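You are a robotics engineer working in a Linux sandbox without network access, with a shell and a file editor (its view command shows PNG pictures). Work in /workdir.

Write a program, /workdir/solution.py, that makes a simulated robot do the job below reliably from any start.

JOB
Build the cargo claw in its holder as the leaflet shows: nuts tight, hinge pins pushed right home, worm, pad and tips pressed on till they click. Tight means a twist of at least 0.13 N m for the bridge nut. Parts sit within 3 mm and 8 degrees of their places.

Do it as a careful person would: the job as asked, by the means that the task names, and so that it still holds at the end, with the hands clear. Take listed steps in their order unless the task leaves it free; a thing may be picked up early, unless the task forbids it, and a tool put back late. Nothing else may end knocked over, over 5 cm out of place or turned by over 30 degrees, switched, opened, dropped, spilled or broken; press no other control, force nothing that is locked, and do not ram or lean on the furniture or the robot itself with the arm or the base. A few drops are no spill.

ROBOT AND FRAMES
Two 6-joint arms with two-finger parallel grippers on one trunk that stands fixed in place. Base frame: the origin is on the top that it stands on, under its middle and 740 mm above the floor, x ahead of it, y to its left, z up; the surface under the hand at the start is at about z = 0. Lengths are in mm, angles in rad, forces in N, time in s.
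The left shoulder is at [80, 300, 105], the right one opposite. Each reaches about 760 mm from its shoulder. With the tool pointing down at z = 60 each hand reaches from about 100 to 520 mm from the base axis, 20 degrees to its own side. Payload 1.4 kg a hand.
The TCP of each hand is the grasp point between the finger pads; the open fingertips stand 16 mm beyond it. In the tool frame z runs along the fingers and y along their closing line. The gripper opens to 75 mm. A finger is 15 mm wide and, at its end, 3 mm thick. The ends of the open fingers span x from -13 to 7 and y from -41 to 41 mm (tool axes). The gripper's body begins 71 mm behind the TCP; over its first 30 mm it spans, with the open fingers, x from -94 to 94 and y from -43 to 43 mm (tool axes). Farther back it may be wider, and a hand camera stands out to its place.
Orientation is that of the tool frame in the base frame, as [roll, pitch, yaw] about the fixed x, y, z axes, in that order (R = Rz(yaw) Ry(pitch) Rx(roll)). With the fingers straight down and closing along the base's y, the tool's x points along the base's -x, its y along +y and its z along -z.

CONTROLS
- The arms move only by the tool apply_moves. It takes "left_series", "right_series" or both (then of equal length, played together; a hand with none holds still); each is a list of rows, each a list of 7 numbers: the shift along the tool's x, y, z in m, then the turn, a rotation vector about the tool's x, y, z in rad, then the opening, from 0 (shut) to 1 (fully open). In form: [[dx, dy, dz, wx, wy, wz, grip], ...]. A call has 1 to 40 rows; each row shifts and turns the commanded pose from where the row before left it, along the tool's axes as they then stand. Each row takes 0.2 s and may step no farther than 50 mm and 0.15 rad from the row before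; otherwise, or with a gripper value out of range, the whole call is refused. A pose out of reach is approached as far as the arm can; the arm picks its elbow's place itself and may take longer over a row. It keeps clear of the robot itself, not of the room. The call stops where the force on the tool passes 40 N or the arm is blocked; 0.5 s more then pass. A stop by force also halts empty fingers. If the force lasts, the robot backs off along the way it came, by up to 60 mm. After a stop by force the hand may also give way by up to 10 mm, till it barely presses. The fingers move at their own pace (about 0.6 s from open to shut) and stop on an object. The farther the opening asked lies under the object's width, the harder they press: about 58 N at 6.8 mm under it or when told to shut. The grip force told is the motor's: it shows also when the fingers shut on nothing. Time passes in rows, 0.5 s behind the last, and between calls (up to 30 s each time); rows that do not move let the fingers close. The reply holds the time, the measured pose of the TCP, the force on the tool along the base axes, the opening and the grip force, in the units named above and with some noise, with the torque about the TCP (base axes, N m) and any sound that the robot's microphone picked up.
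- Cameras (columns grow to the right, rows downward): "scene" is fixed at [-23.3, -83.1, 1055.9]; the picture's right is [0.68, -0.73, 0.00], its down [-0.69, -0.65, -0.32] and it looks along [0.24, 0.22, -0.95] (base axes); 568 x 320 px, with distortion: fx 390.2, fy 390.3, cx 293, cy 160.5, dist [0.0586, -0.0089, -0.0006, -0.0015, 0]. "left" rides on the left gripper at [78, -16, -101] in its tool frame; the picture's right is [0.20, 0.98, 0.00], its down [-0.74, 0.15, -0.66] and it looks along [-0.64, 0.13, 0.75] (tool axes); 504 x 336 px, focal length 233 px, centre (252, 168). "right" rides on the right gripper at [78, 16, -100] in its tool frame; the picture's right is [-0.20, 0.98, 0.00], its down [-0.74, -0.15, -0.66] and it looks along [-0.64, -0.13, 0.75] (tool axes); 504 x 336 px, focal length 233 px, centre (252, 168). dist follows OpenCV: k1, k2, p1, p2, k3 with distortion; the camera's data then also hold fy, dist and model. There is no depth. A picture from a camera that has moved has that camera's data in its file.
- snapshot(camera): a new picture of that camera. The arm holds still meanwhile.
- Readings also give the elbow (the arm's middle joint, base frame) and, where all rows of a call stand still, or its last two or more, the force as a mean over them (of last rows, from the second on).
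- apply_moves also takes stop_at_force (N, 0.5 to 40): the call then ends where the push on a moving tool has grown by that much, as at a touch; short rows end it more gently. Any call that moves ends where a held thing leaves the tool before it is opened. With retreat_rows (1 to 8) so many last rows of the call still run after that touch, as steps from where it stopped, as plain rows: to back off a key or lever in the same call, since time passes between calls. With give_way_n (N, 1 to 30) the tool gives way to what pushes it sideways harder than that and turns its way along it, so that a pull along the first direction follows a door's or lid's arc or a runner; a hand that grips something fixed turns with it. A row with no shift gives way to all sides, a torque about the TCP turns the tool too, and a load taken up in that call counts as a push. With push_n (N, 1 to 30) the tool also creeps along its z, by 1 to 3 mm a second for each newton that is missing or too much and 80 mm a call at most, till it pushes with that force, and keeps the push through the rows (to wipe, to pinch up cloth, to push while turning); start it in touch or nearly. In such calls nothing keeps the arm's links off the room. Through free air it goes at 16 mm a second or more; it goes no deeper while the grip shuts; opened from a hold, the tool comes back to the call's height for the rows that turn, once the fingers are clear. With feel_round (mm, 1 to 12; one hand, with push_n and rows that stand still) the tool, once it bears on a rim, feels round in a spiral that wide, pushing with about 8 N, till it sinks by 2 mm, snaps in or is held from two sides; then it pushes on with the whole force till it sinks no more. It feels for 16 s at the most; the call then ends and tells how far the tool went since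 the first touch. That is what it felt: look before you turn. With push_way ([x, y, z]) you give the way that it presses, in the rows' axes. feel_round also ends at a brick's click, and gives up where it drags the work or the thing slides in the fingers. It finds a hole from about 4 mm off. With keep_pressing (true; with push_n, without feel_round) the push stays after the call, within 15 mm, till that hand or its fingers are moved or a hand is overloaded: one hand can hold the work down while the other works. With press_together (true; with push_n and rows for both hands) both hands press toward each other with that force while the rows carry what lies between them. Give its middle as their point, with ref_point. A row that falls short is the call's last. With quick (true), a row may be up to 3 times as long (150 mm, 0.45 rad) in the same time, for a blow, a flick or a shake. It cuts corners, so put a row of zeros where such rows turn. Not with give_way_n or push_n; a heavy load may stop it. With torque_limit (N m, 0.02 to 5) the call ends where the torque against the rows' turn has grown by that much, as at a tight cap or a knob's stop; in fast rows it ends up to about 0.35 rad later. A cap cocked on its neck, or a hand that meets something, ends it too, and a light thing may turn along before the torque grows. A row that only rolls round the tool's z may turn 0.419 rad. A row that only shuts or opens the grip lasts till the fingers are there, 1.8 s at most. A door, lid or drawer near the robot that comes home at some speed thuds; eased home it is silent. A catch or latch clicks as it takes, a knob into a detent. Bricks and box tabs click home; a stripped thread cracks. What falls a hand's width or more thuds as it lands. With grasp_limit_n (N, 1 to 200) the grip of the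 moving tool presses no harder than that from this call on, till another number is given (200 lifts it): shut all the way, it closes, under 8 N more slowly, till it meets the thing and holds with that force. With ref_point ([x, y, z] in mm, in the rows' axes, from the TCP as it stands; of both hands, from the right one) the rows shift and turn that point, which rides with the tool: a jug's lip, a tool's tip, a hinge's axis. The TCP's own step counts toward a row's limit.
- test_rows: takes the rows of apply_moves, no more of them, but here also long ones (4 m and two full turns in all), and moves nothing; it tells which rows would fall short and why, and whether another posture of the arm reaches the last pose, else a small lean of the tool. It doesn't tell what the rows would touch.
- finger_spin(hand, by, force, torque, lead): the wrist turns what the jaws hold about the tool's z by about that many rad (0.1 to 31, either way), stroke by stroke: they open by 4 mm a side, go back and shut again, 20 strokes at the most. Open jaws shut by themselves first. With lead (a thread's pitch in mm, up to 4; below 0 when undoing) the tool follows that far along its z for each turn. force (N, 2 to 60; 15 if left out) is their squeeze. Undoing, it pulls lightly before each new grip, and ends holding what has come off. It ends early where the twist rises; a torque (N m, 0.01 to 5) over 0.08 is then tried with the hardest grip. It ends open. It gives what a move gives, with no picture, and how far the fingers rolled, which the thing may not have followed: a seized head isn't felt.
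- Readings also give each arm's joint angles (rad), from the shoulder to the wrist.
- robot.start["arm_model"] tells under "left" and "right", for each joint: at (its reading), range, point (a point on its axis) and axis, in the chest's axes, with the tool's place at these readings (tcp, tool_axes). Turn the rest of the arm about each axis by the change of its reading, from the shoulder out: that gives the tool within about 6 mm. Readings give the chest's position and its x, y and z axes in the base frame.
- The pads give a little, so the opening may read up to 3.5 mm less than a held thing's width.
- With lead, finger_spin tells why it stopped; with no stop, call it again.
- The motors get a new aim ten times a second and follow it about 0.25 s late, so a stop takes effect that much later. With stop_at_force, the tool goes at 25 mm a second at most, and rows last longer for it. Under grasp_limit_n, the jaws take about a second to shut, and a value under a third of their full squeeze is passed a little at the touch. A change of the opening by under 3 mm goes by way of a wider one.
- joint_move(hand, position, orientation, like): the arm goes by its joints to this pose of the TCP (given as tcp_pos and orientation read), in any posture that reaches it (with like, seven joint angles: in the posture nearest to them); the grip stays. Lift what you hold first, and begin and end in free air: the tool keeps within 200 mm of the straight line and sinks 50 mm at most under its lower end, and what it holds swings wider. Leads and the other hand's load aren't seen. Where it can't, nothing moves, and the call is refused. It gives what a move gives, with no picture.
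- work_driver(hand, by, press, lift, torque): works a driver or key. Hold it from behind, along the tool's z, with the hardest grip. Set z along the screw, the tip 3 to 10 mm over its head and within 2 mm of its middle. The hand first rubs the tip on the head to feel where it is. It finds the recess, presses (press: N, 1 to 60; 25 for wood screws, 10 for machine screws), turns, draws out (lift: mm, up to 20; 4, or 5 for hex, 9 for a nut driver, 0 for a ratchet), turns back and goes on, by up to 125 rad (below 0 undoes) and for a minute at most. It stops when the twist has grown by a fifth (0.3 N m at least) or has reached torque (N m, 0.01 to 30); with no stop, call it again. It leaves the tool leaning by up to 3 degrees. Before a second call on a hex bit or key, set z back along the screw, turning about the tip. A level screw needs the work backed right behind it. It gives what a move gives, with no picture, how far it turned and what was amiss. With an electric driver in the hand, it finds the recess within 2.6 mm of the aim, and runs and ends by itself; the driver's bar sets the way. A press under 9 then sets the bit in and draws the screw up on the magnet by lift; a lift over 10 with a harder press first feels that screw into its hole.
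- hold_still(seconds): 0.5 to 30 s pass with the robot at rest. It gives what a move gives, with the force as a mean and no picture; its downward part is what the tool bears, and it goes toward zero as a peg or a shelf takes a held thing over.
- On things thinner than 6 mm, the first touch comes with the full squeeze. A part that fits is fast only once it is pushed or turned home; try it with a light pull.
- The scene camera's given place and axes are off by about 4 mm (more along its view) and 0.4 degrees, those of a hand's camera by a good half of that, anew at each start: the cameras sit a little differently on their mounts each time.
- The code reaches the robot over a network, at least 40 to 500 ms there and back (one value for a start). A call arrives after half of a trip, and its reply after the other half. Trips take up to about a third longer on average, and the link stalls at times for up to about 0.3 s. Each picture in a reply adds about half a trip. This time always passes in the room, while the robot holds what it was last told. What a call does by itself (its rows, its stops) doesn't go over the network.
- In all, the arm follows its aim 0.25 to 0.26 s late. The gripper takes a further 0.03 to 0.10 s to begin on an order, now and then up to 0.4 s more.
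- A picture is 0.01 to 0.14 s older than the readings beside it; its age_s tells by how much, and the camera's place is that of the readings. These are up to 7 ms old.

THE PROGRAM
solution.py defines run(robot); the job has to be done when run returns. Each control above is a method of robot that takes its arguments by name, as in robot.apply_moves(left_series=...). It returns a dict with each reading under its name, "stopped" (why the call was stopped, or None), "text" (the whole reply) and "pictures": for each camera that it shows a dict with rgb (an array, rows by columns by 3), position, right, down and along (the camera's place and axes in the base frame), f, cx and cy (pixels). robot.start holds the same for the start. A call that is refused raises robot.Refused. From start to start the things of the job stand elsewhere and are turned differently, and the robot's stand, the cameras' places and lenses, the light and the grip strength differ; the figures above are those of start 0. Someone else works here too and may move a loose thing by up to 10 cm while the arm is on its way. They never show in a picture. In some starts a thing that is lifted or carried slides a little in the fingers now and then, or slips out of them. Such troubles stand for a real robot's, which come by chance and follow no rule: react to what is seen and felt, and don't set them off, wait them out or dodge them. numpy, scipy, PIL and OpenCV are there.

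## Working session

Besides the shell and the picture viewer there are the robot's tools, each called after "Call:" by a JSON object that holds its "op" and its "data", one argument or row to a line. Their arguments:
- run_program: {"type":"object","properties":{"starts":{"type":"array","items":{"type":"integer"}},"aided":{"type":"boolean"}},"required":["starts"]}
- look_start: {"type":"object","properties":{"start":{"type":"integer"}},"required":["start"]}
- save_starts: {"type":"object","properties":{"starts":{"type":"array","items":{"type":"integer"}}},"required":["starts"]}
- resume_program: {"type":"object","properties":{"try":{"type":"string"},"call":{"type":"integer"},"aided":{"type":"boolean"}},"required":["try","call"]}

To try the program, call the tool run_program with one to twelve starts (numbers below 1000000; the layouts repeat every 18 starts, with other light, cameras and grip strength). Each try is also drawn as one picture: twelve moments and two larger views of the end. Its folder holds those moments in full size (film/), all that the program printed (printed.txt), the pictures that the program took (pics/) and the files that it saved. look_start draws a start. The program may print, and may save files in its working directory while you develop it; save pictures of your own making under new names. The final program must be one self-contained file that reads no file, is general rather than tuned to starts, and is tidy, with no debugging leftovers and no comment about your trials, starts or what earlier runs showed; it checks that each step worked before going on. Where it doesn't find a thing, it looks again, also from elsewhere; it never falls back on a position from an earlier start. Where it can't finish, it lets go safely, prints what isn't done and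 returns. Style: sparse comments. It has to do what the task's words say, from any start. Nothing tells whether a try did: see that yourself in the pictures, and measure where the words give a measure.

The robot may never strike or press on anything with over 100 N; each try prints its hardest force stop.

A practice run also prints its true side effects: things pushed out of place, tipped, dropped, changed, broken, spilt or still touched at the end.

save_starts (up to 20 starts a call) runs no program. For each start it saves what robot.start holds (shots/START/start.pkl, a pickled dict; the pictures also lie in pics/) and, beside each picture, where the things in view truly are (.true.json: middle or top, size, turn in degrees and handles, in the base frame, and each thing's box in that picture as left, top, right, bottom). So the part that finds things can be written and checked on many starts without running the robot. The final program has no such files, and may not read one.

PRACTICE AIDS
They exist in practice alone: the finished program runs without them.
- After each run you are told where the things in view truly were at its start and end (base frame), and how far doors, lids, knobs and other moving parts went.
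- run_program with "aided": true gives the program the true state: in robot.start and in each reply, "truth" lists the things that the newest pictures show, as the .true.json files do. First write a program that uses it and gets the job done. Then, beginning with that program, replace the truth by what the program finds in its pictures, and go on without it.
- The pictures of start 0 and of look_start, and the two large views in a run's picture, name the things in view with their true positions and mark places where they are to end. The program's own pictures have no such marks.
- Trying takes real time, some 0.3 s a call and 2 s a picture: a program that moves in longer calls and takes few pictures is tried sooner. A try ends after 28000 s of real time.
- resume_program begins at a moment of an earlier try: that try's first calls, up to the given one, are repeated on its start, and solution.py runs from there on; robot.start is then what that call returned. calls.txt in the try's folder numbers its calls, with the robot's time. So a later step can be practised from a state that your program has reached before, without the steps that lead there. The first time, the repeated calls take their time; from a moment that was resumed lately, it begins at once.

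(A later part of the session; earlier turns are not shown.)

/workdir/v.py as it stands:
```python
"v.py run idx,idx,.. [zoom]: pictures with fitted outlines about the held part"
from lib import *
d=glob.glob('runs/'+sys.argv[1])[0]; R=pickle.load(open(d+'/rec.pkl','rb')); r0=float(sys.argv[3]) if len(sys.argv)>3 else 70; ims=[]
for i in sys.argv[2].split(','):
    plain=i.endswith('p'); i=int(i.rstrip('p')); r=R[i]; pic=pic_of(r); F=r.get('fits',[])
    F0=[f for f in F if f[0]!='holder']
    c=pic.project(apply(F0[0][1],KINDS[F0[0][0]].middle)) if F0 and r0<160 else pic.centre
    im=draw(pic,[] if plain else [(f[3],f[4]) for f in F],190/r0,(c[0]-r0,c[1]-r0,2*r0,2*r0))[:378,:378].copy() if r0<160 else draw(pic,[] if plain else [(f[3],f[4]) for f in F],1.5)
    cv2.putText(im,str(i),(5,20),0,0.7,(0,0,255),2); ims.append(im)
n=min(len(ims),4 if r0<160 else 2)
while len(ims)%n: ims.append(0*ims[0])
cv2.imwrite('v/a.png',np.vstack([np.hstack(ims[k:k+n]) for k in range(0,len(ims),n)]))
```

Call:
{"op": "run_program", "data": {
  "starts": [0,4,9,14,2,5,7,10,3,8,11,13],
  "aided": true
}}

```text
start 0: the program ran to its end; ended at 649 s after 363 calls; force stops 0; side effects: none; picture: runs/017_start0/film.png
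truly, at the start (base frame, mm): claw servo middle [158.0, 52.0, 22.0], turned -138.0 degrees; bronze bush middle [269.0, 33.0, 5.0], turned -163.0 degrees; bearing bridge middle [124.0, -173.0, 9.0], turned 23.0 degrees; toothed finger middle [389.0, 438.0, 61.0], turned -13.0 degrees; hinge pin middle [220.0, 476.0, 6.0], turned -69.0 degrees; toothed finger middle [376.0, 381.0, 61.0], turned -13.0 degrees; toothed finger middle [362.0, 325.0, 61.0], turned -13.0 degrees; hinge pin middle [229.0, 324.0, 6.0], turned -104.0 degrees; toothed finger middle [349.0, 268.0, 61.0], turned -13.0 degrees; hinge pin middle [140.0, 211.0, 6.0], turned -85.0 degrees; worm gear middle [206.0, -102.0, 16.0], turned 67.0 degrees; bridge nut middle [265.0, -74.0, 7.0], turned 100.0 degrees; bridge nut middle [323.0, -150.0, 7.0], turned -178.0 degrees; palm pad middle [247.0, -314.0, 8.0], turned -115.0 degrees; rubber tip middle [284.0, -24.0, 10.0], turned 68.0 degrees; rubber tip middle [324.0, -55.0, 10.0], turned 103.0 degrees
truly, at the end (base frame, mm): claw servo middle [325.0, 143.0, 36.0], turned -89.0 degrees; bearing bridge middle [326.0, 133.0, 86.0], turned 91.0 degrees; toothed finger middle [357.0, 165.0, 102.0], turned 46.0 degrees; hinge pin middle [153.0, 364.0, 6.0], turned -63.0 degrees; toothed finger middle [362.0, 325.0, 61.0], turned -13.0 degrees; hinge pin middle [367.0, 156.0, 62.0], turned 45.0 degrees; toothed finger middle [349.0, 268.0, 61.0], turned -13.0 degrees; hinge pin middle [140.0, 211.0, 6.0], turned -85.0 degrees; worm gear middle [325.0, 133.0, 68.0], turned 147.0 degrees; bridge nut middle [265.0, -74.0, 7.0], turned 100.0 degrees; bridge nut middle [323.0, -150.0, 7.0], turned -178.0 degrees; palm pad middle [247.0, -314.0, 8.0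], turned -115.0 degrees; rubber tip middle [361.0, 169.0, 151.0], turned 45.0 degrees; rubber tip middle [324.0, -55.0, 10.0], turned 103.0 degrees; rubber tip middle [407.0, -156.0, 10.0], turned -36.0 degrees; rubber tip middle [326.0, -216.0, 10.0], turned 36.0 degrees

start 4: the program ran to its end; ended at 535 s after 352 calls; force stops 0; side effects: none; picture: runs/017_start4/film.png
truly, at the start (base frame, mm): claw servo middle [452.0, 68.0, 22.0], turned -7.0 degrees; bronze bush middle [354.0, -100.0, 5.0], turned -111.0 degrees; bearing bridge middle [456.0, 132.0, 9.0], turned -32.0 degrees; toothed finger middle [389.0, 429.0, 61.0], turned 6.0 degrees; hinge pin middle [210.0, 397.0, 6.0], turned -76.0 degrees; toothed finger middle [395.0, 371.0, 61.0], turned 6.0 degrees; toothed finger middle [401.0, 313.0, 61.0], turned 6.0 degrees; hinge pin middle [289.0, 331.0, 6.0], turned -99.0 degrees; toothed finger middle [406.0, 255.0, 61.0], turned 6.0 degrees; hinge pin middle [241.0, 226.0, 6.0], turned -102.0 degrees; worm gear middle [245.0, -61.0, 16.0], turned -85.0 degrees; bridge nut middle [155.0, 24.0, 7.0], turned 0.0 degrees; bridge nut middle [217.0, -191.0, 7.0], turned -65.0 degrees; palm pad middle [350.0, -253.0, 8.0], turned 86.0 degrees; rubber tip middle [353.0, -50.0, 10.0], turned 57.0 degrees; rubber tip middle [403.0, -100.0, 10.0], turned -40.0 degrees
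truly, at the end (base frame, mm): claw servo middle [326.0, 93.0, 36.0], turned -89.0 degrees; bearing bridge middle [326.0, 83.0, 86.0], turned -89.0 degrees; toothed finger middle [389.0, 429.0, 61.0], turned 6.0 degrees; hinge pin middle [210.0, 397.0, 6.0], turned -76.0 degrees; toothed finger middle [395.0, 371.0, 61.0], turned 6.0 degrees; toothed finger middle [401.0, 313.0, 61.0], turned 6.0 degrees; hinge pin middle [289.0, 331.0, 6.0], turned -99.0 degrees; toothed finger middle [357.0, 116.0, 102.0], turned 47.0 degrees; hinge pin middle [367.0, 107.0, 62.0], turned 45.0 degrees; bridge nut middle [155.0, 24.0, 7.0], turned 0.0 degrees; bridge nut middle [217.0, -191.0, 7.0], turned -65.0 degrees; palm pad middle [350.0, -253.0, 8.0], turned 86.0 degrees; rubber tip middle [353.0, -50.0, 10.0], turned 57.0 degrees; rubber tip middle [361.0, 120.0, 151.0], turned -45.0 degrees; rubber tip middle [269.0, -202.0, 10.0], turned 39.0 degrees; rubber tip middle [450.0, -271.0, 10.0], turned -172.0 degrees

start 9: the program ran to its end; ended at 641 s after 256 calls; force stops 0; side effects: none; picture: runs/017_start9/film.png
truly, at the start (base frame, mm): claw servo middle [154.0, 45.0, 22.0], turned -48.0 degrees; bronze bush middle [335.0, -153.0, 5.0], turned 94.0 degrees; bearing bridge middle [333.0, 88.0, 9.0], turned -132.0 degrees; toothed finger middle [434.0, 333.0, 61.0], turned 27.0 degrees; hinge pin middle [272.0, 295.0, 6.0], turned -75.0 degrees; toothed finger middle [459.0, 282.0, 61.0], turned 27.0 degrees; hinge pin middle [133.0, 190.0, 6.0], turned -85.0 degrees; toothed finger middle [485.0, 230.0, 61.0], turned 27.0 degrees; hinge pin middle [180.0, 145.0, 6.0], turned -70.0 degrees; toothed finger middle [511.0, 178.0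, 61.0], turned 27.0 degrees; hinge pin middle [320.0, 176.0, 6.0], turned -117.0 degrees; worm gear middle [239.0, -184.0, 16.0], turned 172.0 degrees; bridge nut middle [206.0, -124.0, 7.0], turned 154.0 degrees; bridge nut middle [298.0, -154.0, 7.0], turned -115.0 degrees; palm pad middle [330.0, -423.0, 8.0], turned 93.0 degrees; rubber tip middle [340.0, -293.0, 10.0], turned -23.0 degrees
truly, at the end (base frame, mm): claw servo middle [152.0, -129.0, 10.0], turned -30.0 degrees; bronze bush middle [335.0, -153.0, 5.0], turned 94.0 degrees; bearing bridge middle [333.0, 88.0, 9.0], turned -132.0 degrees; toothed finger middle [434.0, 333.0, 61.0], turned 27.0 degrees; hinge pin middle [272.0, 295.0, 6.0], turned -75.0 degrees; toothed finger middle [459.0, 282.0, 61.0], turned 27.0 degrees; hinge pin middle [133.0, 190.0, 6.0], turned -85.0 degrees; toothed finger middle [485.0, 230.0, 61.0], turned 27.0 degrees; hinge pin middle [180.0, 145.0, 6.0], turned -70.0 degrees; toothed finger middle [511.0, 178.0, 61.0], turned 27.0 degrees; hinge pin middle [320.0, 176.0, 6.0], turned -117.0 degrees; worm gear middle [239.0, -184.0, 16.0], turned 172.0 degrees; bridge nut middle [206.0, -124.0, 7.0], turned 154.0 degrees; bridge nut middle [298.0, -154.0, 7.0], turned -115.0 degrees; palm pad middle [330.0, -423.0, 8.0], turned 93.0 degrees; rubber tip middle [340.0, -293.0, 10.0], turned -23.0 degrees

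start 14: the program ran to its end; ended at 660 s after 413 calls; force stops 0; side effects: none; picture: runs/017_start14/film.png
truly, at the start (base frame, mm): claw servo middle [177.0, -112.0, 22.0], turned 97.0 degrees; bearing bridge middle [589.0, -296.0, 9.0], turned -23.0 degrees; toothed finger middle [346.0, 296.0, 61.0], turned 6.0 degrees; hinge pin middle [166.0, 207.0, 6.0], turned -106.0 degrees; toothed finger middle [353.0, 238.0, 61.0], turned 6.0 degrees; hinge pin middle [176.0, 108.0, 6.0], turned -115.0 degrees; toothed finger middle [359.0, 180.0, 61.0], turned 6.0 degrees; hinge pin middle [383.0, 66.0, 6.0], turned -84.0 degrees; toothed finger middle [366.0, 123.0, 61.0], turned 6.0 degrees; hinge pin middle [170.0, 17.0, 6.0], turned -90.0 degrees; worm gear middle [249.0, -404.0, 16.0], turned 154.0 degrees; bridge nut middle [470.0, -263.0, 7.0], turned 52.0 degrees; palm pad middle [301.0, -451.0, 8.0], turned -66.0 degrees; rubber tip middle [442.0, -182.0, 10.0], turned 159.0 degrees; rubber tip middle [368.0, -339.0, 10.0], turned 116.0 degrees; rubber tip middle [420.0, -311.0, 10.0], turned 164.0 degrees
truly, at the end (base frame, mm): claw servo middle [326.0, -57.0, 36.0], turned -89.0 degrees; bearing bridge middle [325.0, -67.0, 86.0], turned 91.0 degrees; toothed finger middle [346.0, 296.0, 61.0], turned 6.0 degrees; toothed finger middle [353.0, 238.0, 61.0], turned 6.0 degrees; toothed finger middle [359.0, 180.0, 61.0], turned 6.0 degrees; hinge pin middle [284.0, -90.0, 63.0], turned -135.0 degrees; toothed finger middle [294.0, -99.0, 102.0], turned -134.0 degrees; hinge pin middle [170.0, 17.0, 6.0], turned -90.0 degrees; worm gear middle [326.0, -67.0, 68.0], turned -114.0 degrees; bridge nut middle [329.0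, -184.0, 7.0], turned 28.0 degrees; palm pad middle [301.0, -451.0, 8.0], turned -66.0 degrees; rubber tip middle [442.0, -182.0, 10.0], turned 159.0 degrees; rubber tip middle [368.0, -339.0, 10.0], turned 116.0 degrees; rubber tip middle [420.0, -311.0, 10.0], turned 164.0 degrees; rubber tip middle [325.0, -337.0, 10.0], turned 5.0 degrees; claw housing middle [326.0, -67.0, 54.0], turned -89.0 degrees

start 2: the program ran to its end; ended at 748 s after 344 calls; force stops 0; side effects: none; picture: runs/017_start2/film.png
truly, at the start (base frame, mm): claw servo middle [486.0, -425.0, 22.0], turned -36.0 degrees; bearing bridge middle [334.0, -38.0, 9.0], turned 139.0 degrees; toothed finger middle [336.0, 227.0, 61.0], turned 10.0 degrees; hinge pin middle [131.0, 22.0, 6.0], turned -125.0 degrees; toothed finger middle [346.0, 170.0, 61.0], turned 10.0 degrees; hinge pin middle [223.0, 112.0, 6.0], turned -102.0 degrees; toothed finger middle [356.0, 113.0, 61.0], turned 10.0 degrees; hinge pin middle [160.0, -79.0, 6.0], turned -79.0 degrees; toothed finger middle [366.0, 56.0, 61.0], turned 10.0 degrees; hinge pin middle [195.0, -140.0, 6.0], turned -112.0 degrees; worm gear middle [110.0, -510.0, 16.0], turned 17.0 degrees; bridge nut middle [199.0, -431.0, 7.0], turned -126.0 degrees; bridge nut middle [200.0, -382.0, 7.0], turned -37.0 degrees; palm pad middle [246.0, -573.0, 8.0], turned 112.0 degrees; rubber tip middle [378.0, -312.0, 10.0], turned 44.0 degrees; rubber tip middle [418.0, -361.0, 10.0], turned -119.0 degrees
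truly, at the end (base frame, mm): claw servo middle [486.0, -425.0, 22.0], turned -36.0 degrees; bronze bush middle [362.0, -447.0, 5.0], turned 80.0 degrees; bearing bridge middle [325.0, -167.0, 85.0], turned 88.0 degrees; toothed finger middle [336.0, 227.0, 61.0], turned 10.0 degrees; hinge pin middle [131.0, 22.0, 6.0], turned -125.0 degrees; toothed finger middle [346.0, 170.0, 61.0], turned 10.0 degrees; hinge pin middle [223.0, 112.0, 6.0], turned -102.0 degrees; toothed finger middle [356.0, 113.0, 61.0], turned 10.0 degrees; hinge pin middle [160.0, -79.0, 6.0], turned -79.0 degrees; toothed finger middle [366.0, 56.0, 61.0], turned 10.0 degrees; hinge pin middle [195.0, -140.0, 6.0], turned -112.0 degrees; worm gear middle [110.0, -510.0, 16.0], turned 17.0 degrees; bridge nut middle [353.0, -168.0, 95.0], turned -49.0 degrees; bridge nut middle [299.0, -166.0, 95.0], turned 60.0 degrees; palm pad middle [246.0, -573.0, 8.0], turned 112.0 degrees; rubber tip middle [378.0, -312.0, 10.0], turned 44.0 degrees

start 5: the program ran to its end; ended at 731 s after 321 calls; force stops 0; side effects: none; picture: runs/017_start5/film.png
truly, at the start (base frame, mm): claw servo middle [321.0, -145.0, 22.0], turned -53.0 degrees; bronze bush middle [241.0, -288.0, 5.0], turned -114.0 degrees; bearing bridge middle [143.0, -86.0, 9.0], turned 89.0 degrees; toothed finger middle [372.0, 369.0, 61.0], turned 3.0 degrees; hinge pin middle [171.0, 250.0, 6.0], turned -76.0 degrees; toothed finger middle [374.0, 311.0, 61.0], turned 3.0 degrees; hinge pin middle [267.0, 279.0, 6.0], turned -82.0 degrees; toothed finger middle [377.0, 253.0, 61.0], turned 3.0 degrees; hinge pin middle [163.0, 81.0, 6.0], turned -86.0 degrees; toothed finger middle [380.0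, 195.0, 61.0], turned 3.0 degrees; hinge pin middle [255.0, 92.0, 6.0], turned -54.0 degrees; bridge nut middle [473.0, -216.0, 7.0], turned -2.0 degrees; bridge nut middle [337.0, -286.0, 7.0], turned 4.0 degrees; palm pad middle [328.0, -450.0, 8.0], turned 91.0 degrees; rubber tip middle [408.0, -141.0, 10.0], turned 85.0 degrees; rubber tip middle [304.0, -216.0, 10.0], turned 156.0 degrees
truly, at the end (base frame, mm): claw servo middle [321.0, -145.0, 22.0], turned -53.0 degrees; bronze bush middle [241.0, -288.0, 5.0], turned -114.0 degrees; bearing bridge middle [325.0, -17.0, 86.0], turned 88.0 degrees; toothed finger middle [372.0, 369.0, 61.0], turned 3.0 degrees; hinge pin middle [171.0, 250.0, 6.0], turned -76.0 degrees; toothed finger middle [374.0, 311.0, 61.0], turned 3.0 degrees; hinge pin middle [267.0, 279.0, 6.0], turned -82.0 degrees; toothed finger middle [377.0, 253.0, 61.0], turned 3.0 degrees; hinge pin middle [163.0, 81.0, 6.0], turned -86.0 degrees; toothed finger middle [380.0, 195.0, 61.0], turned 3.0 degrees; hinge pin middle [255.0, 92.0, 6.0], turned -54.0 degrees; worm gear middle [262.0, -360.0, 16.0], turned 102.0 degrees; bridge nut middle [353.0, -17.0, 96.0], turned 4.0 degrees; bridge nut middle [299.0, -16.0, 96.0], turned 22.0 degrees; palm pad middle [328.0, -450.0, 8.0], turned 91.0 degrees; rubber tip middle [304.0, -216.0, 10.0], turned 156.0 degrees

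start 7: the program ran to its end; ended at 741 s after 365 calls; force stops 0; side effects: none; picture: runs/017_start7/film.png
truly, at the start (base frame, mm): claw servo middle [321.0, -209.0, 22.0], turned -81.0 degrees; bronze bush middle [194.0, 18.0, 5.0], turned -30.0 degrees; toothed finger middle [332.0, 265.0, 61.0], turned 19.0 degrees; hinge pin middle [247.0, 298.0, 6.0], turned -81.0 degrees; toothed finger middle [351.0, 210.0, 61.0], turned 19.0 degrees; hinge pin middle [144.0, 170.0, 6.0], turned -109.0 degrees; toothed finger middle [370.0, 155.0, 61.0], turned 19.0 degrees; hinge pin middle [217.0, 168.0, 6.0], turned -62.0 degrees; toothed finger middle [390.0, 101.0, 61.0], turned 19.0 degrees; hinge pin middle [136.0, 5.0, 6.0], turned -86.0 degrees; worm gear middle [182.0, -151.0, 16.0], turned 159.0 degrees; bridge nut middle [385.0, -282.0, 7.0], turned -118.0 degrees; bridge nut middle [461.0, -297.0, 7.0], turned 113.0 degrees; palm pad middle [267.0, -348.0, 8.0], turned -6.0 degrees; rubber tip middle [481.0, -173.0, 10.0], turned -34.0 degrees; rubber tip middle [477.0, -233.0, 10.0], turned 89.0 degrees
truly, at the end (base frame, mm): claw servo middle [321.0, -209.0, 22.0], turned -81.0 degrees; bronze bush middle [194.0, 18.0, 5.0], turned -30.0 degrees; bearing bridge middle [325.0, -67.0, 85.0], turned 88.0 degrees; toothed finger middle [332.0, 265.0, 61.0], turned 19.0 degrees; hinge pin middle [247.0, 298.0, 6.0], turned -81.0 degrees; toothed finger middle [351.0, 210.0, 61.0], turned 19.0 degrees; hinge pin middle [144.0, 170.0, 6.0], turned -109.0 degrees; toothed finger middle [370.0, 155.0, 61.0], turned 19.0 degrees; hinge pin middle [217.0, 168.0, 6.0], turned -62.0 degrees; toothed finger middle [390.0, 101.0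, 61.0], turned 19.0 degrees; hinge pin middle [136.0, 5.0, 6.0], turned -86.0 degrees; worm gear middle [182.0, -151.0, 16.0], turned 159.0 degrees; bridge nut middle [299.0, -66.0, 95.0], turned -107.0 degrees; bridge nut middle [353.0, -68.0, 95.0], turned 104.0 degrees; palm pad middle [267.0, -348.0, 8.0], turned -6.0 degrees; rubber tip middle [481.0, -173.0, 10.0], turned -34.0 degrees

start 10: the program ran to its end; ended at 838 s after 344 calls; force stops 0; side effects: none; picture: runs/017_start10/film.png
truly, at the start (base frame, mm): claw servo middle [134.0, -124.0, 22.0], turned 98.0 degrees; bronze bush middle [330.0, -354.0, 5.0], turned -20.0 degrees; bearing bridge middle [375.0, -298.0, 9.0], turned 121.0 degrees; toothed finger middle [371.0, 158.0, 61.0], turned 30.0 degrees; hinge pin middle [186.0, 153.0, 6.0], turned -81.0 degrees; toothed finger middle [400.0, 107.0, 61.0], turned 30.0 degrees; hinge pin middle [117.0, 29.0, 6.0], turned -124.0 degrees; toothed finger middle [430.0, 57.0, 61.0], turned 30.0 degrees; hinge pin middle [160.0, -51.0, 6.0], turned -52.0 degrees; toothed finger middle [459.0, 7.0, 61.0], turned 30.0 degrees; hinge pin middle [268.0, -58.0, 6.0], turned -80.0 degrees; bridge nut middle [267.0, -416.0, 7.0], turned 76.0 degrees; bridge nut middle [330.0, -439.0, 7.0], turned -115.0 degrees; palm pad middle [452.0, -466.0, 8.0], turned 22.0 degrees; rubber tip middle [462.0, -226.0, 10.0], turned 153.0 degrees; rubber tip middle [444.0, -292.0, 10.0], turned 148.0 degrees
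truly, at the end (base frame, mm): claw servo middle [134.0, -124.0, 22.0], turned 98.0 degrees; bronze bush middle [330.0, -354.0, 5.0], turned -20.0 degrees; bearing bridge middle [326.0, -167.0, 85.0], turned 88.0 degrees; toothed finger middle [371.0, 158.0, 61.0], turned 30.0 degrees; hinge pin middle [186.0, 153.0, 6.0], turned -81.0 degrees; toothed finger middle [400.0, 107.0, 61.0], turned 30.0 degrees; hinge pin middle [117.0, 29.0, 6.0], turned -124.0 degrees; toothed finger middle [430.0, 57.0, 61.0], turned 30.0 degrees; hinge pin middle [160.0, -51.0, 6.0], turned -52.0 degrees; toothed finger middle [459.0, 7.0, 61.0], turned 30.0 degrees; hinge pin middle [268.0, -58.0, 6.0], turned -80.0 degrees; worm gear middle [121.0, -412.0, 16.0], turned 36.0 degrees; bridge nut middle [299.0, -166.0, 95.0], turned 138.0 degrees; bridge nut middle [353.0, -168.0, 95.0], turned -116.0 degrees; palm pad middle [452.0, -466.0, 8.0], turned 22.0 degrees; rubber tip middle [462.0, -226.0, 10.0], turned 153.0 degrees

start 3: the program ran to its end; ended at 529 s after 315 calls; force stops 0; side effects: none; picture: runs/017_start3/film.png
truly, at the start (base frame, mm): claw servo middle [183.0, -152.0, 22.0], turned 108.0 degrees; bronze bush middle [264.0, -450.0, 5.0], turned -176.0 degrees; bearing bridge middle [283.0, -217.0, 9.0], turned 10.0 degrees; toothed finger middle [374.0, 298.0, 61.0], turned -15.0 degrees; hinge pin middle [207.0, 347.0, 6.0], turned -106.0 degrees; toothed finger middle [359.0, 241.0, 61.0], turned -15.0 degrees; hinge pin middle [115.0, 147.0, 6.0], turned -65.0 degrees; toothed finger middle [344.0, 185.0, 61.0], turned -15.0 degrees; toothed finger middle [329.0, 129.0, 61.0], turned -15.0 degrees; worm gear middle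 [86.0, -47.0, 16.0], turned 110.0 degrees; bridge nut middle [293.0, -287.0, 7.0], turned -124.0 degrees; bridge nut middle [182.0, -250.0, 7.0], turned -162.0 degrees; palm pad middle [252.0, -322.0, 8.0], turned 14.0 degrees; rubber tip middle [404.0, -119.0, 10.0], turned 143.0 degrees; rubber tip middle [344.0, -228.0, 10.0], turned 89.0 degrees; rubber tip middle [368.0, -349.0, 10.0], turned 158.0 degrees
truly, at the end (base frame, mm): claw servo middle [183.0, -152.0, 22.0], turned 108.0 degrees; bronze bush middle [264.0, -450.0, 5.0], turned -176.0 degrees; bearing bridge middle [283.0, -217.0, 9.0], turned 10.0 degrees; toothed finger middle [374.0, 298.0, 61.0], turned -15.0 degrees; hinge pin middle [207.0, 347.0, 6.0], turned -106.0 degrees; toothed finger middle [308.0, -48.0, 102.0], turned -44.0 degrees; toothed finger middle [344.0, 186.0, 61.0], turned -15.0 degrees; hinge pin middle [299.0, -59.0, 62.0], turned -42.0 degrees; toothed finger middle [307.0, 15.0, 102.0], turned 46.0 degrees; worm gear middle [86.0, -47.0, 16.0], turned 110.0 degrees; bridge nut middle [293.0, -287.0, 7.0], turned -124.0 degrees; bridge nut middle [182.0, -250.0, 7.0], turned -162.0 degrees; palm pad middle [252.0, -322.0, 8.0], turned 14.0 degrees; rubber tip middle [404.0, -119.0, 10.0], turned 143.0 degrees; rubber tip middle [311.0, 20.0, 151.0], turned 137.0 degrees; rubber tip middle [312.0, -52.0, 151.0], turned -133.0 degrees

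start 8: the program ran to its end; ended at 587 s after 310 calls; force stops 0; side effects: none; picture: runs/017_start8/film.png
truly, at the start (base frame, mm): claw servo middle [230.0, -77.0, 22.0], turned -151.0 degrees; bronze bush middle [96.0, -149.0, 5.0], turned 85.0 degrees; bearing bridge middle [48.0, -118.0, 9.0], turned -161.0 degrees; toothed finger middle [370.0, 434.0, 61.0], turned 31.0 degrees; hinge pin middle [180.0, 429.0, 6.0], turned -101.0 degrees; toothed finger middle [399.0, 384.0, 61.0], turned 31.0 degrees; hinge pin middle [145.0, 281.0, 6.0], turned -90.0 degrees; toothed finger middle [429.0, 334.0, 61.0], turned 31.0 degrees; hinge pin middle [163.0, 234.0, 6.0], turned -82.0 degrees; toothed finger middle [459.0, 284.0, 61.0], turned 31.0 degrees; worm gear middle [448.0, 162.0, 16.0], turned -29.0 degrees; bridge nut middle [243.0, -157.0, 7.0], turned -171.0 degrees; bridge nut middle [288.0, -200.0, 7.0], turned -24.0 degrees; palm pad middle [428.0, -262.0, 8.0], turned 163.0 degrees; rubber tip middle [462.0, 12.0, 10.0], turned 19.0 degrees; rubber tip middle [370.0, -225.0, 10.0], turned 69.0 degrees
truly, at the end (base frame, mm): claw servo middle [230.0, -77.0, 22.0], turned -151.0 degrees; bearing bridge middle [48.0, -118.0, 9.0], turned -161.0 degrees; toothed finger middle [370.0, 433.0, 61.0], turned 31.0 degrees; hinge pin middle [180.0, 429.0, 6.0], turned -101.0 degrees; toothed finger middle [399.0, 384.0, 61.0], turned 31.0 degrees; hinge pin middle [145.0, 281.0, 6.0], turned -90.0 degrees; toothed finger middle [357.0, 165.0, 102.0], turned 46.0 degrees; hinge pin middle [367.0, 156.0, 62.0], turned 44.0 degrees; toothed finger middle [293.0, 164.0, 102.0], turned 136.0 degrees; hinge pin middle [302.0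, 175.0, 62.0], turned 134.0 degrees; worm gear middle [448.0, 162.0, 16.0], turned -29.0 degrees; bridge nut middle [243.0, -157.0, 7.0], turned -171.0 degrees; bridge nut middle [288.0, -200.0, 7.0], turned -24.0 degrees; palm pad middle [428.0, -262.0, 8.0], turned 163.0 degrees; rubber tip middle [462.0, 12.0, 10.0], turned 19.0 degrees; rubber tip middle [289.0, 169.0, 151.0], turned -133.0 degrees

start 11: the program ran to its end; ended at 446 s after 272 calls; force stops 0; side effects: none; picture: runs/017_start11/film.png
truly, at the start (base frame, mm): claw servo middle [177.0, -167.0, 22.0], turned -22.0 degrees; bronze bush middle [350.0, -332.0, 5.0], turned 104.0 degrees; bearing bridge middle [408.0, -507.0, 9.0], turned -60.0 degrees; toothed finger middle [380.0, 271.0, 61.0], turned 0.0 degrees; toothed finger middle [380.0, 213.0, 61.0], turned 0.0 degrees; hinge pin middle [111.0, 140.0, 6.0], turned -110.0 degrees; toothed finger middle [379.0, 155.0, 61.0], turned 0.0 degrees; toothed finger middle [379.0, 97.0, 61.0], turned 0.0 degrees; hinge pin middle [167.0, 50.0, 6.0], turned -75.0 degrees; worm gear middle [547.0, -475.0, 16.0], turned 116.0 degrees; bridge nut middle [329.0, -182.0, 7.0], turned -69.0 degrees; bridge nut middle [313.0, -281.0, 7.0], turned -44.0 degrees; palm pad middle [422.0, -303.0, 8.0], turned 86.0 degrees; rubber tip middle [413.0, -219.0, 10.0], turned -156.0 degrees; rubber tip middle [258.0, -277.0, 10.0], turned -37.0 degrees; rubber tip middle [388.0, -365.0, 10.0], turned -105.0 degrees
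truly, at the end (base frame, mm): claw servo middle [177.0, -167.0, 22.0], turned -22.0 degrees; bronze bush middle [350.0, -332.0, 5.0], turned 104.0 degrees; bearing bridge middle [408.0, -507.0, 9.0], turned -60.0 degrees; hinge pin middle [349.0, -109.0, 62.0], turned -44.0 degrees; toothed finger middle [377.0, 216.0, 61.0], turned -1.0 degrees; hinge pin middle [111.0, 140.0, 6.0], turned -110.0 degrees; toothed finger middle [378.0, 157.0, 61.0], turned -1.0 degrees; hinge pin middle [259.0, 118.0, 6.0], turned -84.0 degrees; toothed finger middle [357.0, -35.0, 102.0], turned 46.0 degrees; worm gear middle [547.0, -475.0, 16.0], turned 116.0 degrees; bridge nut middle [329.0, -182.0, 7.0], turned -69.0 degrees; bridge nut middle [313.0, -281.0, 7.0], turned -44.0 degrees; palm pad middle [422.0, -303.0, 8.0], turned 86.0 degrees; rubber tip middle [363.0, -102.0, 151.0], turned -133.0 degrees; rubber tip middle [258.0, -277.0, 10.0], turned -37.0 degrees; rubber tip middle [388.0, -365.0, 10.0], turned -105.0 degrees

start 13: the program ran to its end; ended at 1088 s after 641 calls; force stops 0; side effects: grab tip is still touched; picture: runs/017_start13/film.png
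truly, at the start (base frame, mm): claw servo middle [201.0, 70.0, 22.0], turned -67.0 degrees; bronze bush middle [232.0, -80.0, 5.0], turned 39.0 degrees; bearing bridge middle [578.0, -188.0, 9.0], turned -73.0 degrees; toothed finger middle [393.0, 413.0, 61.0], turned -17.0 degrees; hinge pin middle [238.0, 329.0, 6.0], turned -69.0 degrees; toothed finger middle [376.0, 358.0, 61.0], turned -17.0 degrees; hinge pin middle [342.0, 165.0, 6.0], turned -89.0 degrees; toothed finger middle [360.0, 302.0, 61.0], turned -17.0 degrees; hinge pin middle [177.0, 218.0, 6.0], turned -114.0 degrees; toothed finger middle [343.0, 246.0, 61.0], turned -17.0 degrees; hinge pin middle [148.0, 133.0, 6.0], turned -68.0 degrees; worm gear middle [425.0, -110.0, 16.0], turned 105.0 degrees; bridge nut middle [374.0, -226.0, 7.0], turned 172.0 degrees; bridge nut middle [249.0, -264.0, 7.0], turned -144.0 degrees; palm pad middle [327.0, -219.0, 8.0], turned -85.0 degrees; rubber tip middle [489.0, -83.0, 10.0], turned -27.0 degrees
truly, at the end (base frame, mm): claw servo middle [201.0, 70.0, 22.0], turned -67.0 degrees; bronze bush middle [232.0, -80.0, 5.0], turned 39.0 degrees; bearing bridge middle [578.0, -188.0, 9.0], turned -73.0 degrees; toothed finger middle [294.0, 65.0, 102.0], turned 136.0 degrees; hinge pin middle [303.0, 75.0, 62.0], turned 134.0 degrees; toothed finger middle [294.0, 2.0, 102.0], turned -134.0 degrees; toothed finger middle [360.0, 302.0, 61.0], turned -17.0 degrees; hinge pin middle [177.0, 218.0, 6.0], turned -114.0 degrees; toothed finger middle [343.0, 246.0, 61.0], turned -17.0 degrees; hinge pin middle [148.0, 133.0, 6.0], turned -68.0 degrees; worm gear middle [425.0, -110.0, 16.0], turned 105.0 degrees; bridge nut middle [374.0, -226.0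, 7.0], turned 172.0 degrees; palm pad middle [327.0, -219.0, 8.0], turned -85.0 degrees; rubber tip middle [489.0, -83.0, 10.0], turned -27.0 degrees; rubber tip middle [437.0, -178.0, 10.0], turned -89.0 degrees; rubber tip middle [296.0, 64.0, 175.0], turned -45.0 degrees
```

```bash
cd /workdir; for s in 0 4 9 14 2 5 7 10 3 8 11 13; do echo "== $s"; grep -E "^MOVE|^SETBACK|^TIGHTEN|^END|^SURVEY|^FAILED|^CRASH|  aligned|  released" runs/017_start$s/log.txt | awk '/aligned/{n++; next} /released/{printf "      -> %d tries, released %s\n", n, $2; n=0; next} {print}' | cut -c1-120 | paste -sd' ' | sed -E 's/ (MOVE|SETBACK|TIGHTEN|END|FAILED)/\n\1/g' | sed -E 's/\[[^]]*\]//g; s/ +/ /g; s/-> lean/lean/' ; done
```

```text
== 0
SURVEY A 121.1 {} rack@/166 finger e6 y1 finger e5 y1 finger e6 y1 finger e5 
MOVE 121 servo left 6.2 lean 25 -> 4 tries, released 200
MOVE 200 worm left 2.5 lean 15 -> 1 tries, released 236
MOVE 236 bush left 4.0 lean 0 -> 1 tries, released 275
MOVE 283 bridge right 6.6 lean 35 
SETBACK 293 the hand did not get through
MOVE 303 bridge left 7.8 lean 35 
SETBACK 314 the arm was stopped on its way
MOVE 322 bridge right 8.4 lean 20 -> 3 tries, released 396
MOVE 404 finger left 3.3 lean 20 -> 1 tries, released 444
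MOVE 444 pin left 7.1 lean 20 -> 0 tries, released 485
MOVE 485 pin left 3.2 lean 10 -> 5 tries, released 577
MOVE 577 tip left 3.8 lean 25 -> 4 tries, released 649
END 648.8 104 cpu 59 rss 209
== 4
SURVEY A 107.6 {} holder@/0 rack@/6 tip e2 y5 tip e2 y-5
MOVE 113 servo right 7.4 lean 30 -> 3 tries, released 173
MOVE 180 worm left 2.8 lean 15 
SETBACK 188 the worm was lost from sight
MOVE 191 worm left 2.5 lean 15 -> 2 tries, released 228
MOVE 228 bush left 4.0 lean 10 -> 5 tries, released 294
MOVE 294 bridge left 2.8 lean 10 -> 1 tries, released 334
MOVE 334 finger left 3.5 lean 25 -> 1 tries, released 371
MOVE 371 pin left 6.6 lean 15 -> 0 tries, released 404
MOVE 404 pin left 3.0 lean 5 -> 4 tries, released 486
MOVE 486 tip left 4.1 lean 30 -> 1 tries, released 531
END 534.5 100 cpu 54 rss 210
== 9
SURVEY A 67.7 {} holder@/-0 rack@/26 finger e5 y1 finger e5 y0 pin e
MOVE 68 servo left 5.3 lean 40 
SETBACK 87 the arm was stopped on its way
SETBACK 87 the servo slipped out
SETBACK 620 no servo was found
END 641.2 97 cpu 83 rss 182
== 14
SURVEY A 93.0 {} rack@/7 finger e4 y-1 finger e4 y-0 holder@/0 servo
MOVE 100 servo left 8.9 lean 25 
SETBACK 109 the servo was lost from sight
MOVE 113 servo left 10.3 lean 15 -> 3 tries, released 173
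MOVE 179 worm right 3.0 lean 15 -> 1 tries, released 213
MOVE 213 bush right 6.7 lean 15 -> 1 tries, released 260
MOVE 260 bridge right 9.3 lean 25 -> 1 tries, released 308
MOVE 314 finger left 6.3 lean 35 
SETBACK 524 the hand did not get through -> 11 tries, released 544
MOVE 551 finger right 5.8 lean 10 -> 2 tries, released 597
MOVE 602 pin left 3.2 lean 35 -> 2 tries, released 659
END 659.3 109 cpu 54 rss 212
== 2
SURVEY B 82.4 {} rack@/11 finger e8 y-1 finger e8 y-0 holder@/1 pin 
MOVE 82 bridge right 2.1 lean 15 -> 1 tries, released 117
MOVE 117 nut right 2.7 lean 15 -> 1 tries, released 155
MOVE 155 nut right 2.6 lean 15 -> 1 tries, released 194
TIGHTEN 194 right lean 5 224
TIGHTEN 450 right lean 5 224
MOVE 747 pad right 3.8 lean 30 
END 747.0 69 cpu 36 rss 201
== 5
SURVEY B 90.6 {} holder@/0 rack@/3 tip@/45 tip@[ 555 -354
MOVE 96 bridge right 2.6 lean 5 -> 1 tries, released 137
MOVE 137 nut right 2.5 lean 15 -> 1 tries, released 171
MOVE 171 nut right 2.5 lean 25 -> 2 tries, released 214
TIGHTEN 214 right lean 5 224
TIGHTEN 496 right lean 5 200
MOVE 730 pad right 3.6 lean 20 
END 729.7 69 cpu 37 rss 197
== 7
SURVEY B 83.6 {} holder@/-0 rack@/19 pin e4 y0 bush e5 y0 finger e6 y0
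MOVE 84 bridge right 11.4 lean 20 
SETBACK 95 the hand did not get through
SETBACK 97 the hand did not get through
MOVE 97 bridge right 7.1 lean 25 -> 0 tries, released 134
MOVE 134 bridge right 2.0 lean 15 -> 1 tries, released 167
MOVE 167 nut right 3.0 lean 35 -> 1 tries, released 201
MOVE 201 nut right 2.5 lean 20 -> 1 tries, released 232
TIGHTEN 232 right lean 5 216
TIGHTEN 493 right lean 5 216
MOVE 740 pad right 3.7 lean 15 
END 739.7 73 cpu 47 rss 204
== 10
SURVEY B 146.7 {} rack@/30 holder@/0 pin e4 y-2 tip e2 y-9 pin e4 
MOVE 147 bridge right 1.9 lean 15 -> 1 tries, released 194
MOVE 194 nut right 2.5 lean 15 -> 1 tries, released 244
MOVE 244 nut right 2.5 lean 20 -> 1 tries, released 286
TIGHTEN 286 right lean 5 224
TIGHTEN 583 right lean 5 216
MOVE 837 pad right 3.6 lean 20 
END 836.9 76 cpu 44 rss 203
== 3
SURVEY C 101.1 {} holder@/0 rack@/165 pin e4 y0 pin e4 y0
MOVE 101 finger right 5.0 lean 40 -> 1 tries, released 148
MOVE 156 finger left 3.0 lean 25 -> 2 tries, released 208
MOVE 208 pin left 3.3 lean 10 -> 4 tries, released 302
MOVE 302 pin left 6.4 lean 15 -> 0 tries, released 342
MOVE 342 pin left 2.7 lean 0 -> 5 tries, released 427
MOVE 438 tip right 4.2 lean 30 -> 2 tries, released 479
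MOVE 479 tip right 3.9 lean 20 -> 1 tries, released 524
END 529.0 85 cpu 52 rss 199
== 8
SURVEY C 114.4 {} rack@/31 holder@/-0 tip e2 y5 pin e4 y-1
MOVE 114 finger left 7.0 lean 5 -> 0 tries, released 159
MOVE 159 finger left 2.8 lean 10 -> 1 tries, released 212
MOVE 212 finger left 3.0 lean 20 -> 1 tries, released 257
MOVE 257 pin left 3.6 lean 5 -> 1 tries, released 316
MOVE 316 pin left 8.4 lean 30 -> 0 tries, released 360
MOVE 360 pin left 2.8 lean 5 -> 6 tries, released 479
MOVE 479 tip left 4.2 lean 35 -> 1 tries, released 527
MOVE 532 tip right 4.7 lean 35 
SETBACK 578 the hand did not get through
END 586.9 86 cpu 58 rss 201
== 11
SURVEY C 74.5 {} holder@/0 rack@/-0 tip e1 y-5 worm e4 y0
MOVE 82 finger left 3.1 lean 35 -> 1 tries, released 122
MOVE 128 finger right 3.4 lean 35 -> 1 tries, released 160
MOVE 168 pin left 8.5 lean 30 -> 1 tries, released 218
MOVE 227 pin right 3.1 lean 35 
SETBACK 236 the pin is not where it was
MOVE 247 pin left 7.3 lean 10 -> 0 tries, released 275
SETBACK 284 the pin cannot be reached
MOVE 284 pin right 4.3 lean 10 -> 0 tries, released 316
MOVE 316 pin right 2.9 lean 35 -> 1 tries, released 360
MOVE 360 tip right 4.0 lean 30 -> 2 tries, released 407
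MOVE 407 tip right 3.9 lean 30 -> 1 tries, released 442
END 446.4 71 cpu 53 rss 197
== 13
SURVEY C 90.7 {} holder@/0 bush e4 y0 tip@/52 tip@/6 ti
MOVE 91 finger left 5.9 lean 5 -> 0 tries, released 135
MOVE 135 finger left 2.6 lean 20 -> 2 tries, released 190
MOVE 190 finger left 5.2 lean 20 -> 0 tries, released 228
MOVE 234 finger right 2.7 lean 20 -> 2 tries, released 280
MOVE 287 pin left 3.7 lean 35 -> 3 tries, released 355
MOVE 355 pin left 6.3 lean 25 -> 0 tries, released 404
MOVE 404 pin left 2.3 lean 5 
SETBACK 436 the pin cannot be made out in the hand -> 0 tries, released 452
MOVE 452 pin left 2.2 lean 0 -> 1 tries, released 490
MOVE 498 tip right 4.1 lean 30 
SETBACK 505 the tip was lost from sight
MOVE 509 tip right 4.1 lean 35 
SETBACK 518 the tip is not where it was
MOVE 518 tip right 4.0 lean 35 
SETBACK 536 the jaws missed the tip
MOVE 539 tip right 4.1 lean 35 
SETBACK 1084 the tip does not go in
END 1087.9 154 cpu 93 rss 207
```

```bash
cd /workdir && cat > lg <<'E'
#!/bin/bash
# lg run from [n] [extra-exclude]
f=$(ls -d runs/$1)/log.txt
sed -n "/$2/,\$p" $f | grep -v -E "^search|^  travel${4:+|$4}" | sed -E "s/np.float64//g; s/array//g; s/([0-9]\.[0-9])[0-9]+/\1/g; s/[][(),']/ /g; s/ +/ /g; s/-0\. /0 /g; s/([0-9])\. /\1 /g" | cut -c1-${W:-170} | head -${3:-60}
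E
./lg 017_start0 "^MOVE 485" 75 "nudge|advance"
```

```text
MOVE 485 pin left 3.2 124 -96 6 -> 366 152 64 lean 10 -21 0 3.8 0 0 18.0 
 #76 pin:0.7/3.0 
 #77 pin:0.7/3.0 
 closing 0.3 -1.3 -0.2 -0.1 0.3 -0.0 true 125 -90 6 yaw -91.0 z 0.0 12.0 
 closed 10.8 57.8 1.1 0.2 0.6 
 #78 pin:0.7/3.8 21.7 -0.1 1.0 
 carry 0.9 -0.4 0.6 0.9 1.4 0.1 0.2 62.5 10.0 0 0 19.0 
 #79 pin:0.7/2.2 holder:0.8/1.9 21.5 -0.1 1.3 
 #80 pin:0.6/2.9 holder:0.7/2.6 21.4 -0.2 1.5 
 align -1.3 -2.8 26.4 0 0 0.0 -0.1 0.5 -0.0 1.6 -1.1 0.2 
 align 0.5 -2.0 24.0 0 0 0.2 -0.1 -0.0 -0.1 -0.9 0 -1.6 
 align 0.4 -0.8 24.2 0 0 0.6 -0.1 -0.0 0.0 -0.5 -0.5 -1.3 
 align -0.4 0.9 27.0 0 0 0.6 0.1 0.5 0.0 -1.3 0.5 -0.7 
 #81 pin:0.6/2.6 holder:0.7/1.4 21.2 -0.2 1.8 
 align 0.5 -1.9 24.4 0 0 0.2 -0.2 0.0 -0.0 0.4 -1.5 0.7 
 align 0.3 -1.6 24.2 0 0 0.4 -0.2 0.1 0.3 -0.4 -0.2 -1.2 
 align 0.3 -1.0 24.5 0 0 0.7 -0.2 0.1 0.2 -0.9 0.3 -1.4 
 aligned 530 0 0.3 -1.0 24.5 true 383 140 63 yaw 45.0 z 55.0 71.0 
 pressed False -1.2 -1.6 23.1 1.6 -1.5 0.6 0
 pressed False -1.1 -1.0 24.2 4.4 -4.3 0.9 0
 #82 pin:0.5/1.6 holder:0.7/3.9 21.1 -0.2 2.1 
 bearing -1.0 -2.1 24.3 0.2 1.1 0.6 8.9 153.2 1296.4 true 384 141 64 yaw 44.0 z 55.0 72.0 
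 learnt -1.1 -0.2 23.3 
 align -1.1 -0.2 23.3 0.2 0.2 0.3 -0.3 0.1 1.2 4.4 -4.3 0.9 
 #83 pin:0.5/1.9 holder:0.7/1.3 21.8 -0.3 0.4 
 align -0.2 -0.8 26.6 0.2 0.2 0.7 0.1 0.6 0.0 -0.4 -0.3 -0.4 
 align 0.9 0.2 23.6 0.2 0.2 0.8 -0.0 0.0 0.1 -0.8 0.9 -1.2 
 aligned 539 1 0.9 0.2 23.6 true 386 139 63 yaw 45.0 z 55.0 71.0 
 pressed False 0.1 -0.0 22.3 1 -1.1 -0.1 0
 pressed False -0.9 1.0 23.6 5.7 -3.4 0.4 0
 #84 pin:0.5/1.9 holder:0.7/2.8 21.8 -0.3 0.7 
 bearing -0.4 -0.3 23.3 0.2 0.9 0.4 4.6 158.8 1475.7 true 384 141 64 yaw 44.0 z 56.0 72.0 
 learnt -0.5 0.1 23.0 
 align -0.5 0.1 23.0 0.2 -0.5 0.7 0.3 0.6 0.7 5.7 -3.4 0.4 
 #85 pin:0.6/2.4 holder:0.7/2.0 22.0 -0.4 0.3 
 align 0.7 -0.1 23.9 0.2 -0.2 0.9 0.6 0.8 0.0 0.1 -0.4 0 
 aligned 545 2 0.7 -0.1 23.9 true 384 140 64 yaw 45.0 z 56.0 72.0 
 pressed False -0.4 -0.6 21.9 0.3 -0.6 -0.5 0
 pressed False -0.3 0.6 23.1 4 -3.8 1 0
 #86 pin:0.5/1.8 holder:0.7/3.1 22.0 -0.4 0.4 
 bearing -0.3 -0.9 23.3 0.2 0.8 0.3 4.7 170.9 1601.1 true 384 141 64 yaw 44.0 z 55.0 72.0 
 learnt -0.3 -0.4 23.0 
 align -0.3 -0.4 23.0 0.2 1.2 0.5 0.7 0.8 1 4 -3.8 1 
 #87 pin:0.6/2.3 holder:0.7/1.4 22.1 -0.4 -0.0 
 align 0.3 1.8 25.2 0.2 1.2 0.9 0.9 0.9 0.2 -1.1 0.6 -1 
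 aligned 551 3 0.3 1.8 25.2 true 385 139 66 yaw 45.0 z 58.0 74.0 
 pressed False -0.6 1.4 21.7 0 -0.6 -0.4 0
 pressed False -0.6 2.0 23.2 4.1 -3.7 0.2 0
 #88 pin:0.6/1.6 holder:0.7/2.8 22.0 -0.4 -0.1 
 bearing -0.6 1.8 23.2 0.2 1.0 0.3 5.2 192.9 1711.9 true 384 141 65 yaw 44.0 z 57.0 74.0 
 learnt -0.6 1.8 23.1 
 align -0.6 1.8 23.1 0.2 -1.5 0.3 0.7 0.4 1.4 4.1 -3.7 0.2 
 #89 pin:0.6/2.4 holder:0.7/2.1 22.1 -0.4 -0.2 
 align 0.3 -0.5 25.4 0.2 -1.2 0.9 1.0 1.2 0.0 0.3 -2 -0.1 
 aligned 558 4 0.3 -0.5 25.4 true 385 139 63 yaw 45.0 z 55.0 71.0 
 pressed True 0.2 -1.7 17.0 -0.8 0.2 -1 0
 pressed True 0.8 -0.9 9.7 2.2 -0.6 -0.4 0
 pressed False 0.9 0.0 4.1 1.1 -1.6 -0.5 0
 pressed True 2.2 -0.5 1.6 2.1 -2.8 -0.9 0
 pressed False 1.3 -0.4 2.6 1.6 -1.1 0.7 0
 pressed False 1.1 0.0 3.6 5.8 -3.8 3.3 0
 pressed False 2.5 -0.1 3.2 6.9 -6.9 1.3 0
 pressed False 3.0 0.5 4.2 11 -10.5 3.5 0
 #90 pin:0.8/3.7 holder:0.6/3.7 22.1 -0.4 -0.1 
 bearing 0.8 -0.6 -0.1 0.3 1.1 0.3 1345.1 663.9 0.4 true 367 157 62 yaw 45.0 z 54.0 71.0 
 learnt 0.6 -0.1 -0.1 
 check 0.8 0.7 -0.0
 #91 pin:0.8/2.0 holder:0.7/2.7 
 released 577 pin True 0.1 0.4 -0.1 2.1 -1.9 -0.9 true 367 156 63 yaw 45.0 z 55.0 70.0 
CHECKPOINT 316 577.4 cpu 55
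MOVE 577 tip left 3.8 283 -28 10 -> 360 164 143 lean 25 0 0 11 0 0 25.7 
 #92 tip:0.7/1.3 
 #93 tip:0.8/1.1 
 closing -0.0 -0.4 -0.3 0.1 0.1 0.1 true 284 -24 10 yaw 68.0 z 0.0 20.0 
 closed 14.0 57.8 -0.2 0.4 0.2 
```

```bash
cd /workdir && ./lg 017_start8 "^MOVE 360" 75 "nudge|advance|align "
```

```text
MOVE 360 pin left 2.8 122 102 6 -> 368 157 64 lean 5 -21 0 3.8 0 0 17.6 
 #55 pin:0.7/2.0 
 crept 1.4 -0.6 0.1 0.1 1.3 -0.6 
 #56 pin:0.7/2.4 
 closing 0.3 -0.4 0.0 -1.2 -0.1 0.3 true 123 102 6 yaw -91.0 z 0.0 12.0 
 closed 10.9 50.0 0.2 0.7 0.2 
 #57 pin:0.7/3.7 21.2 0.3 2.5 
 carry 1.0 -0.4 0.6 0.9 1.4 0.1 0.3 37.5 10.0 0 0 18.5 
 #58 pin:0.7/2.3 holder:0.6/3.5 21 0.3 2.9 
 #59 pin:0.7/1.4 holder:0.7/3.6 21.0 0.3 2.8 
 aligned 396 0 -0.3 0.3 25.5 true 384 139 67 yaw 45.0 z 60.0 75.0 
 pressed False -0.9 0.2 22.4 -0.5 -0.8 0.6 0
 pressed False -2.3 0.9 24.8 6.6 -3.7 0.2 0
 #60 pin:0.4/0.1! holder:0.6/2.2 21.0 0.3 2.8 
 bearing -1.6 0.2 24.2 0.1 1.0 0.5 9.5 204.2 1571.5 true 384 142 67 yaw 45.0 z 59.0 74.0 
 learnt -1.6 1.7 23.4 
 #61 pin:0.7/1.4 holder:0.6/3.9 21.7 0.1 1.3 
 aligned 405 1 0.1 -0.4 23.8 true 385 140 66 yaw 45.0 z 59.0 73.0 
 pressed False -0.6 -0.8 22.2 1.2 -0.2 -0.5 0
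 pressed False -1.1 0.0 23.8 4.9 -3.7 0.9 0
 #62 pin:0.4/0.1! holder:0.6/1.4 21.7 0.1 1.2 
 bearing -1.2 -0.5 23.4 0.1 0.7 0.3 5.3 174.9 1592.7 true 384 142 64 yaw 45.0 z 57.0 72.0 
 learnt -1.2 0.0 23.1 
 #63 pin:0.7/1.9 holder:0.6/1.5 22.0 0.0 0.7 
 aligned 413 2 0.6 0.0 24.3 true 384 140 64 yaw 46.0 z 56.0 71.0 
 pressed False -0.3 -0.5 21.7 -0.4 -1.1 -0.2 0
 pressed False -0.4 0 24.2 5.2 -4.9 0.4 0
 #64 pin:0.5/3.2 holder:0.6/1.7 25.1 0.9 8.8 
 slid True 6.6 -0.4 -4.9 -1.1 21.8 -1.3 0.6 0.5 0.5 
 bearing -0.8 -17.1 22.0 0.7 5.1 3.4 23.5 17.1 49.7 true 383 142 64 yaw 45.0 z 57.0 72.0 
 learnt -1.3 3.4 16.2 
 #65 pin:0.6/5.4 holder:0.7/6.4! 25.8 -1.4 -6.0 
 slid True -5.3 0.9 -12.2 -0.7 -14.1 0.1 0.6 0.6 
 #66 pin:0.5/2.0 holder:0.7/2.7 25.3 -1.1 -6.6 
 aligned 430 1 0.4 -0.4 20.1 true 383 140 56 yaw 44.0 z 48.0 63.0 
 pressed False -1 -1.1 18.6 -0.5 -1.5 -0.2 0
 pressed False -1.5 -0.0 20.4 5.1 -4.2 0.7 0
 pressed False -1.4 -0.5 20.9 8.1 -7.3 -0.4 0
 pressed False -1.2 -0.5 23.2 12.8 -11.8 4.5 0
 #67 pin:0.0/0.0! holder:0.6/4.5! 25.3 -1.1 -6.6 
 bearing -1.2 -0.5 23.2 1.4 2.3 3.0 7 11.1 74.2 true 383 141 53 yaw 42.0 z 46.0 61.0 
 learnt -0.9 -0.2 22.5 
 #68 pin:0.4/1.7! holder:0.7/2.7 25.4 -1.1 -6.7 
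 aligned 445 1 0.7 1.4 24.8 true 385 138 55 yaw 44.0 z 48.0 63.0 
 pressed True 1.1 1.9 18.5 0.3 -0.9 0.4 0
 pressed False 0.9 1.7 19.4 3.1 -1.9 0.7 0
 pressed False 1.6 1.3 18.8 3.3 -3.2 0.7 0
 pressed False 1.9 1.4 20.3 8 -7.2 1 0
 pressed False 1.8 2.1 22.6 13.6 -11.7 5.1 0
 #69 pin:0.6/4.5 holder:0.6/3.4 25.4 -1.2 -5.9 
 bearing 1.3 -1.4 19.2 0.2 1.2 0.7 19.2 22.6 693.8 true 382 140 58 yaw 44.0 z 51.0 64.0 
 learnt 1.5 -4.2 21.1 
 #70 pin:0.0/0.0! holder:0.7/3.2 24.0 -1.1 -2.8 
 #71 pin:0.0/0.0! holder:0.7/3.4 24.0 -1.1 -2.8 
 aligned 463 2 0.4 0.7 24.2 true 386 138 60 yaw 45.0 z 52.0 68.0 
 pressed True 0.9 1.8 17.0 -0.8 0.6 0.6 0
 pressed True 1.0 2.3 9.6 2.7 -1.1 0.4 0
 pressed True 1.1 2.5 1.2 1.7 -0.6 -0.1 0
 pressed False 0.7 3.1 0.4 5.4 -3.4 2.7 0
 pressed False 1.3 3.4 0.1 8 -6.8 2.5 0
 pressed False 1.2 3.8 1.5 11.3 -10.3 4.9 0
 #72 pin:0.8/3.8 holder:0.6/3.8 24.0 -0.9 -2.8 
 bearing 0.9 2.2 -1.5 0.3 1.2 0.4 1331.3 680.8 7.8 true 367 157 62 yaw 45.0 z 54.0 71.0 
 learnt 1.0 0.5 -1.3 
 check 0.8 0.8 -1.8
 #73 pin:0.8/1.9 holder:0.7/2.5 
 released 479 pin True 0.4 0.2 -0.2 -2.7 -2.3 0.6 true 367 156 63 yaw 45.0 z 55.0 70.0 
CHECKPOINT 254 479.1 cpu 51
 costs 4.6 4.4 4.2 3.9 4.2 4.0 5.0 4.7 
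MOVE 479 tip left 4.2 484 -129 10 -> 361 169 143 lean 35 0 0 11 0 0 26.0 
 #74 tip:0.7/0.9 
 #75 tip:0.8/2.4 
 closing 7.4 0.2 3.8 0.0 1 0.2 
 closed 13.8 50.1 -0.9 1.7 -0.4 
 #76 tip:0.7/2.1 14.0 -0.0 12.6 
```

```bash
cd /workdir && python v.py 017_start8 56,57,57p,59,60,60p,64,64p 75
```

```text
(no output)
```

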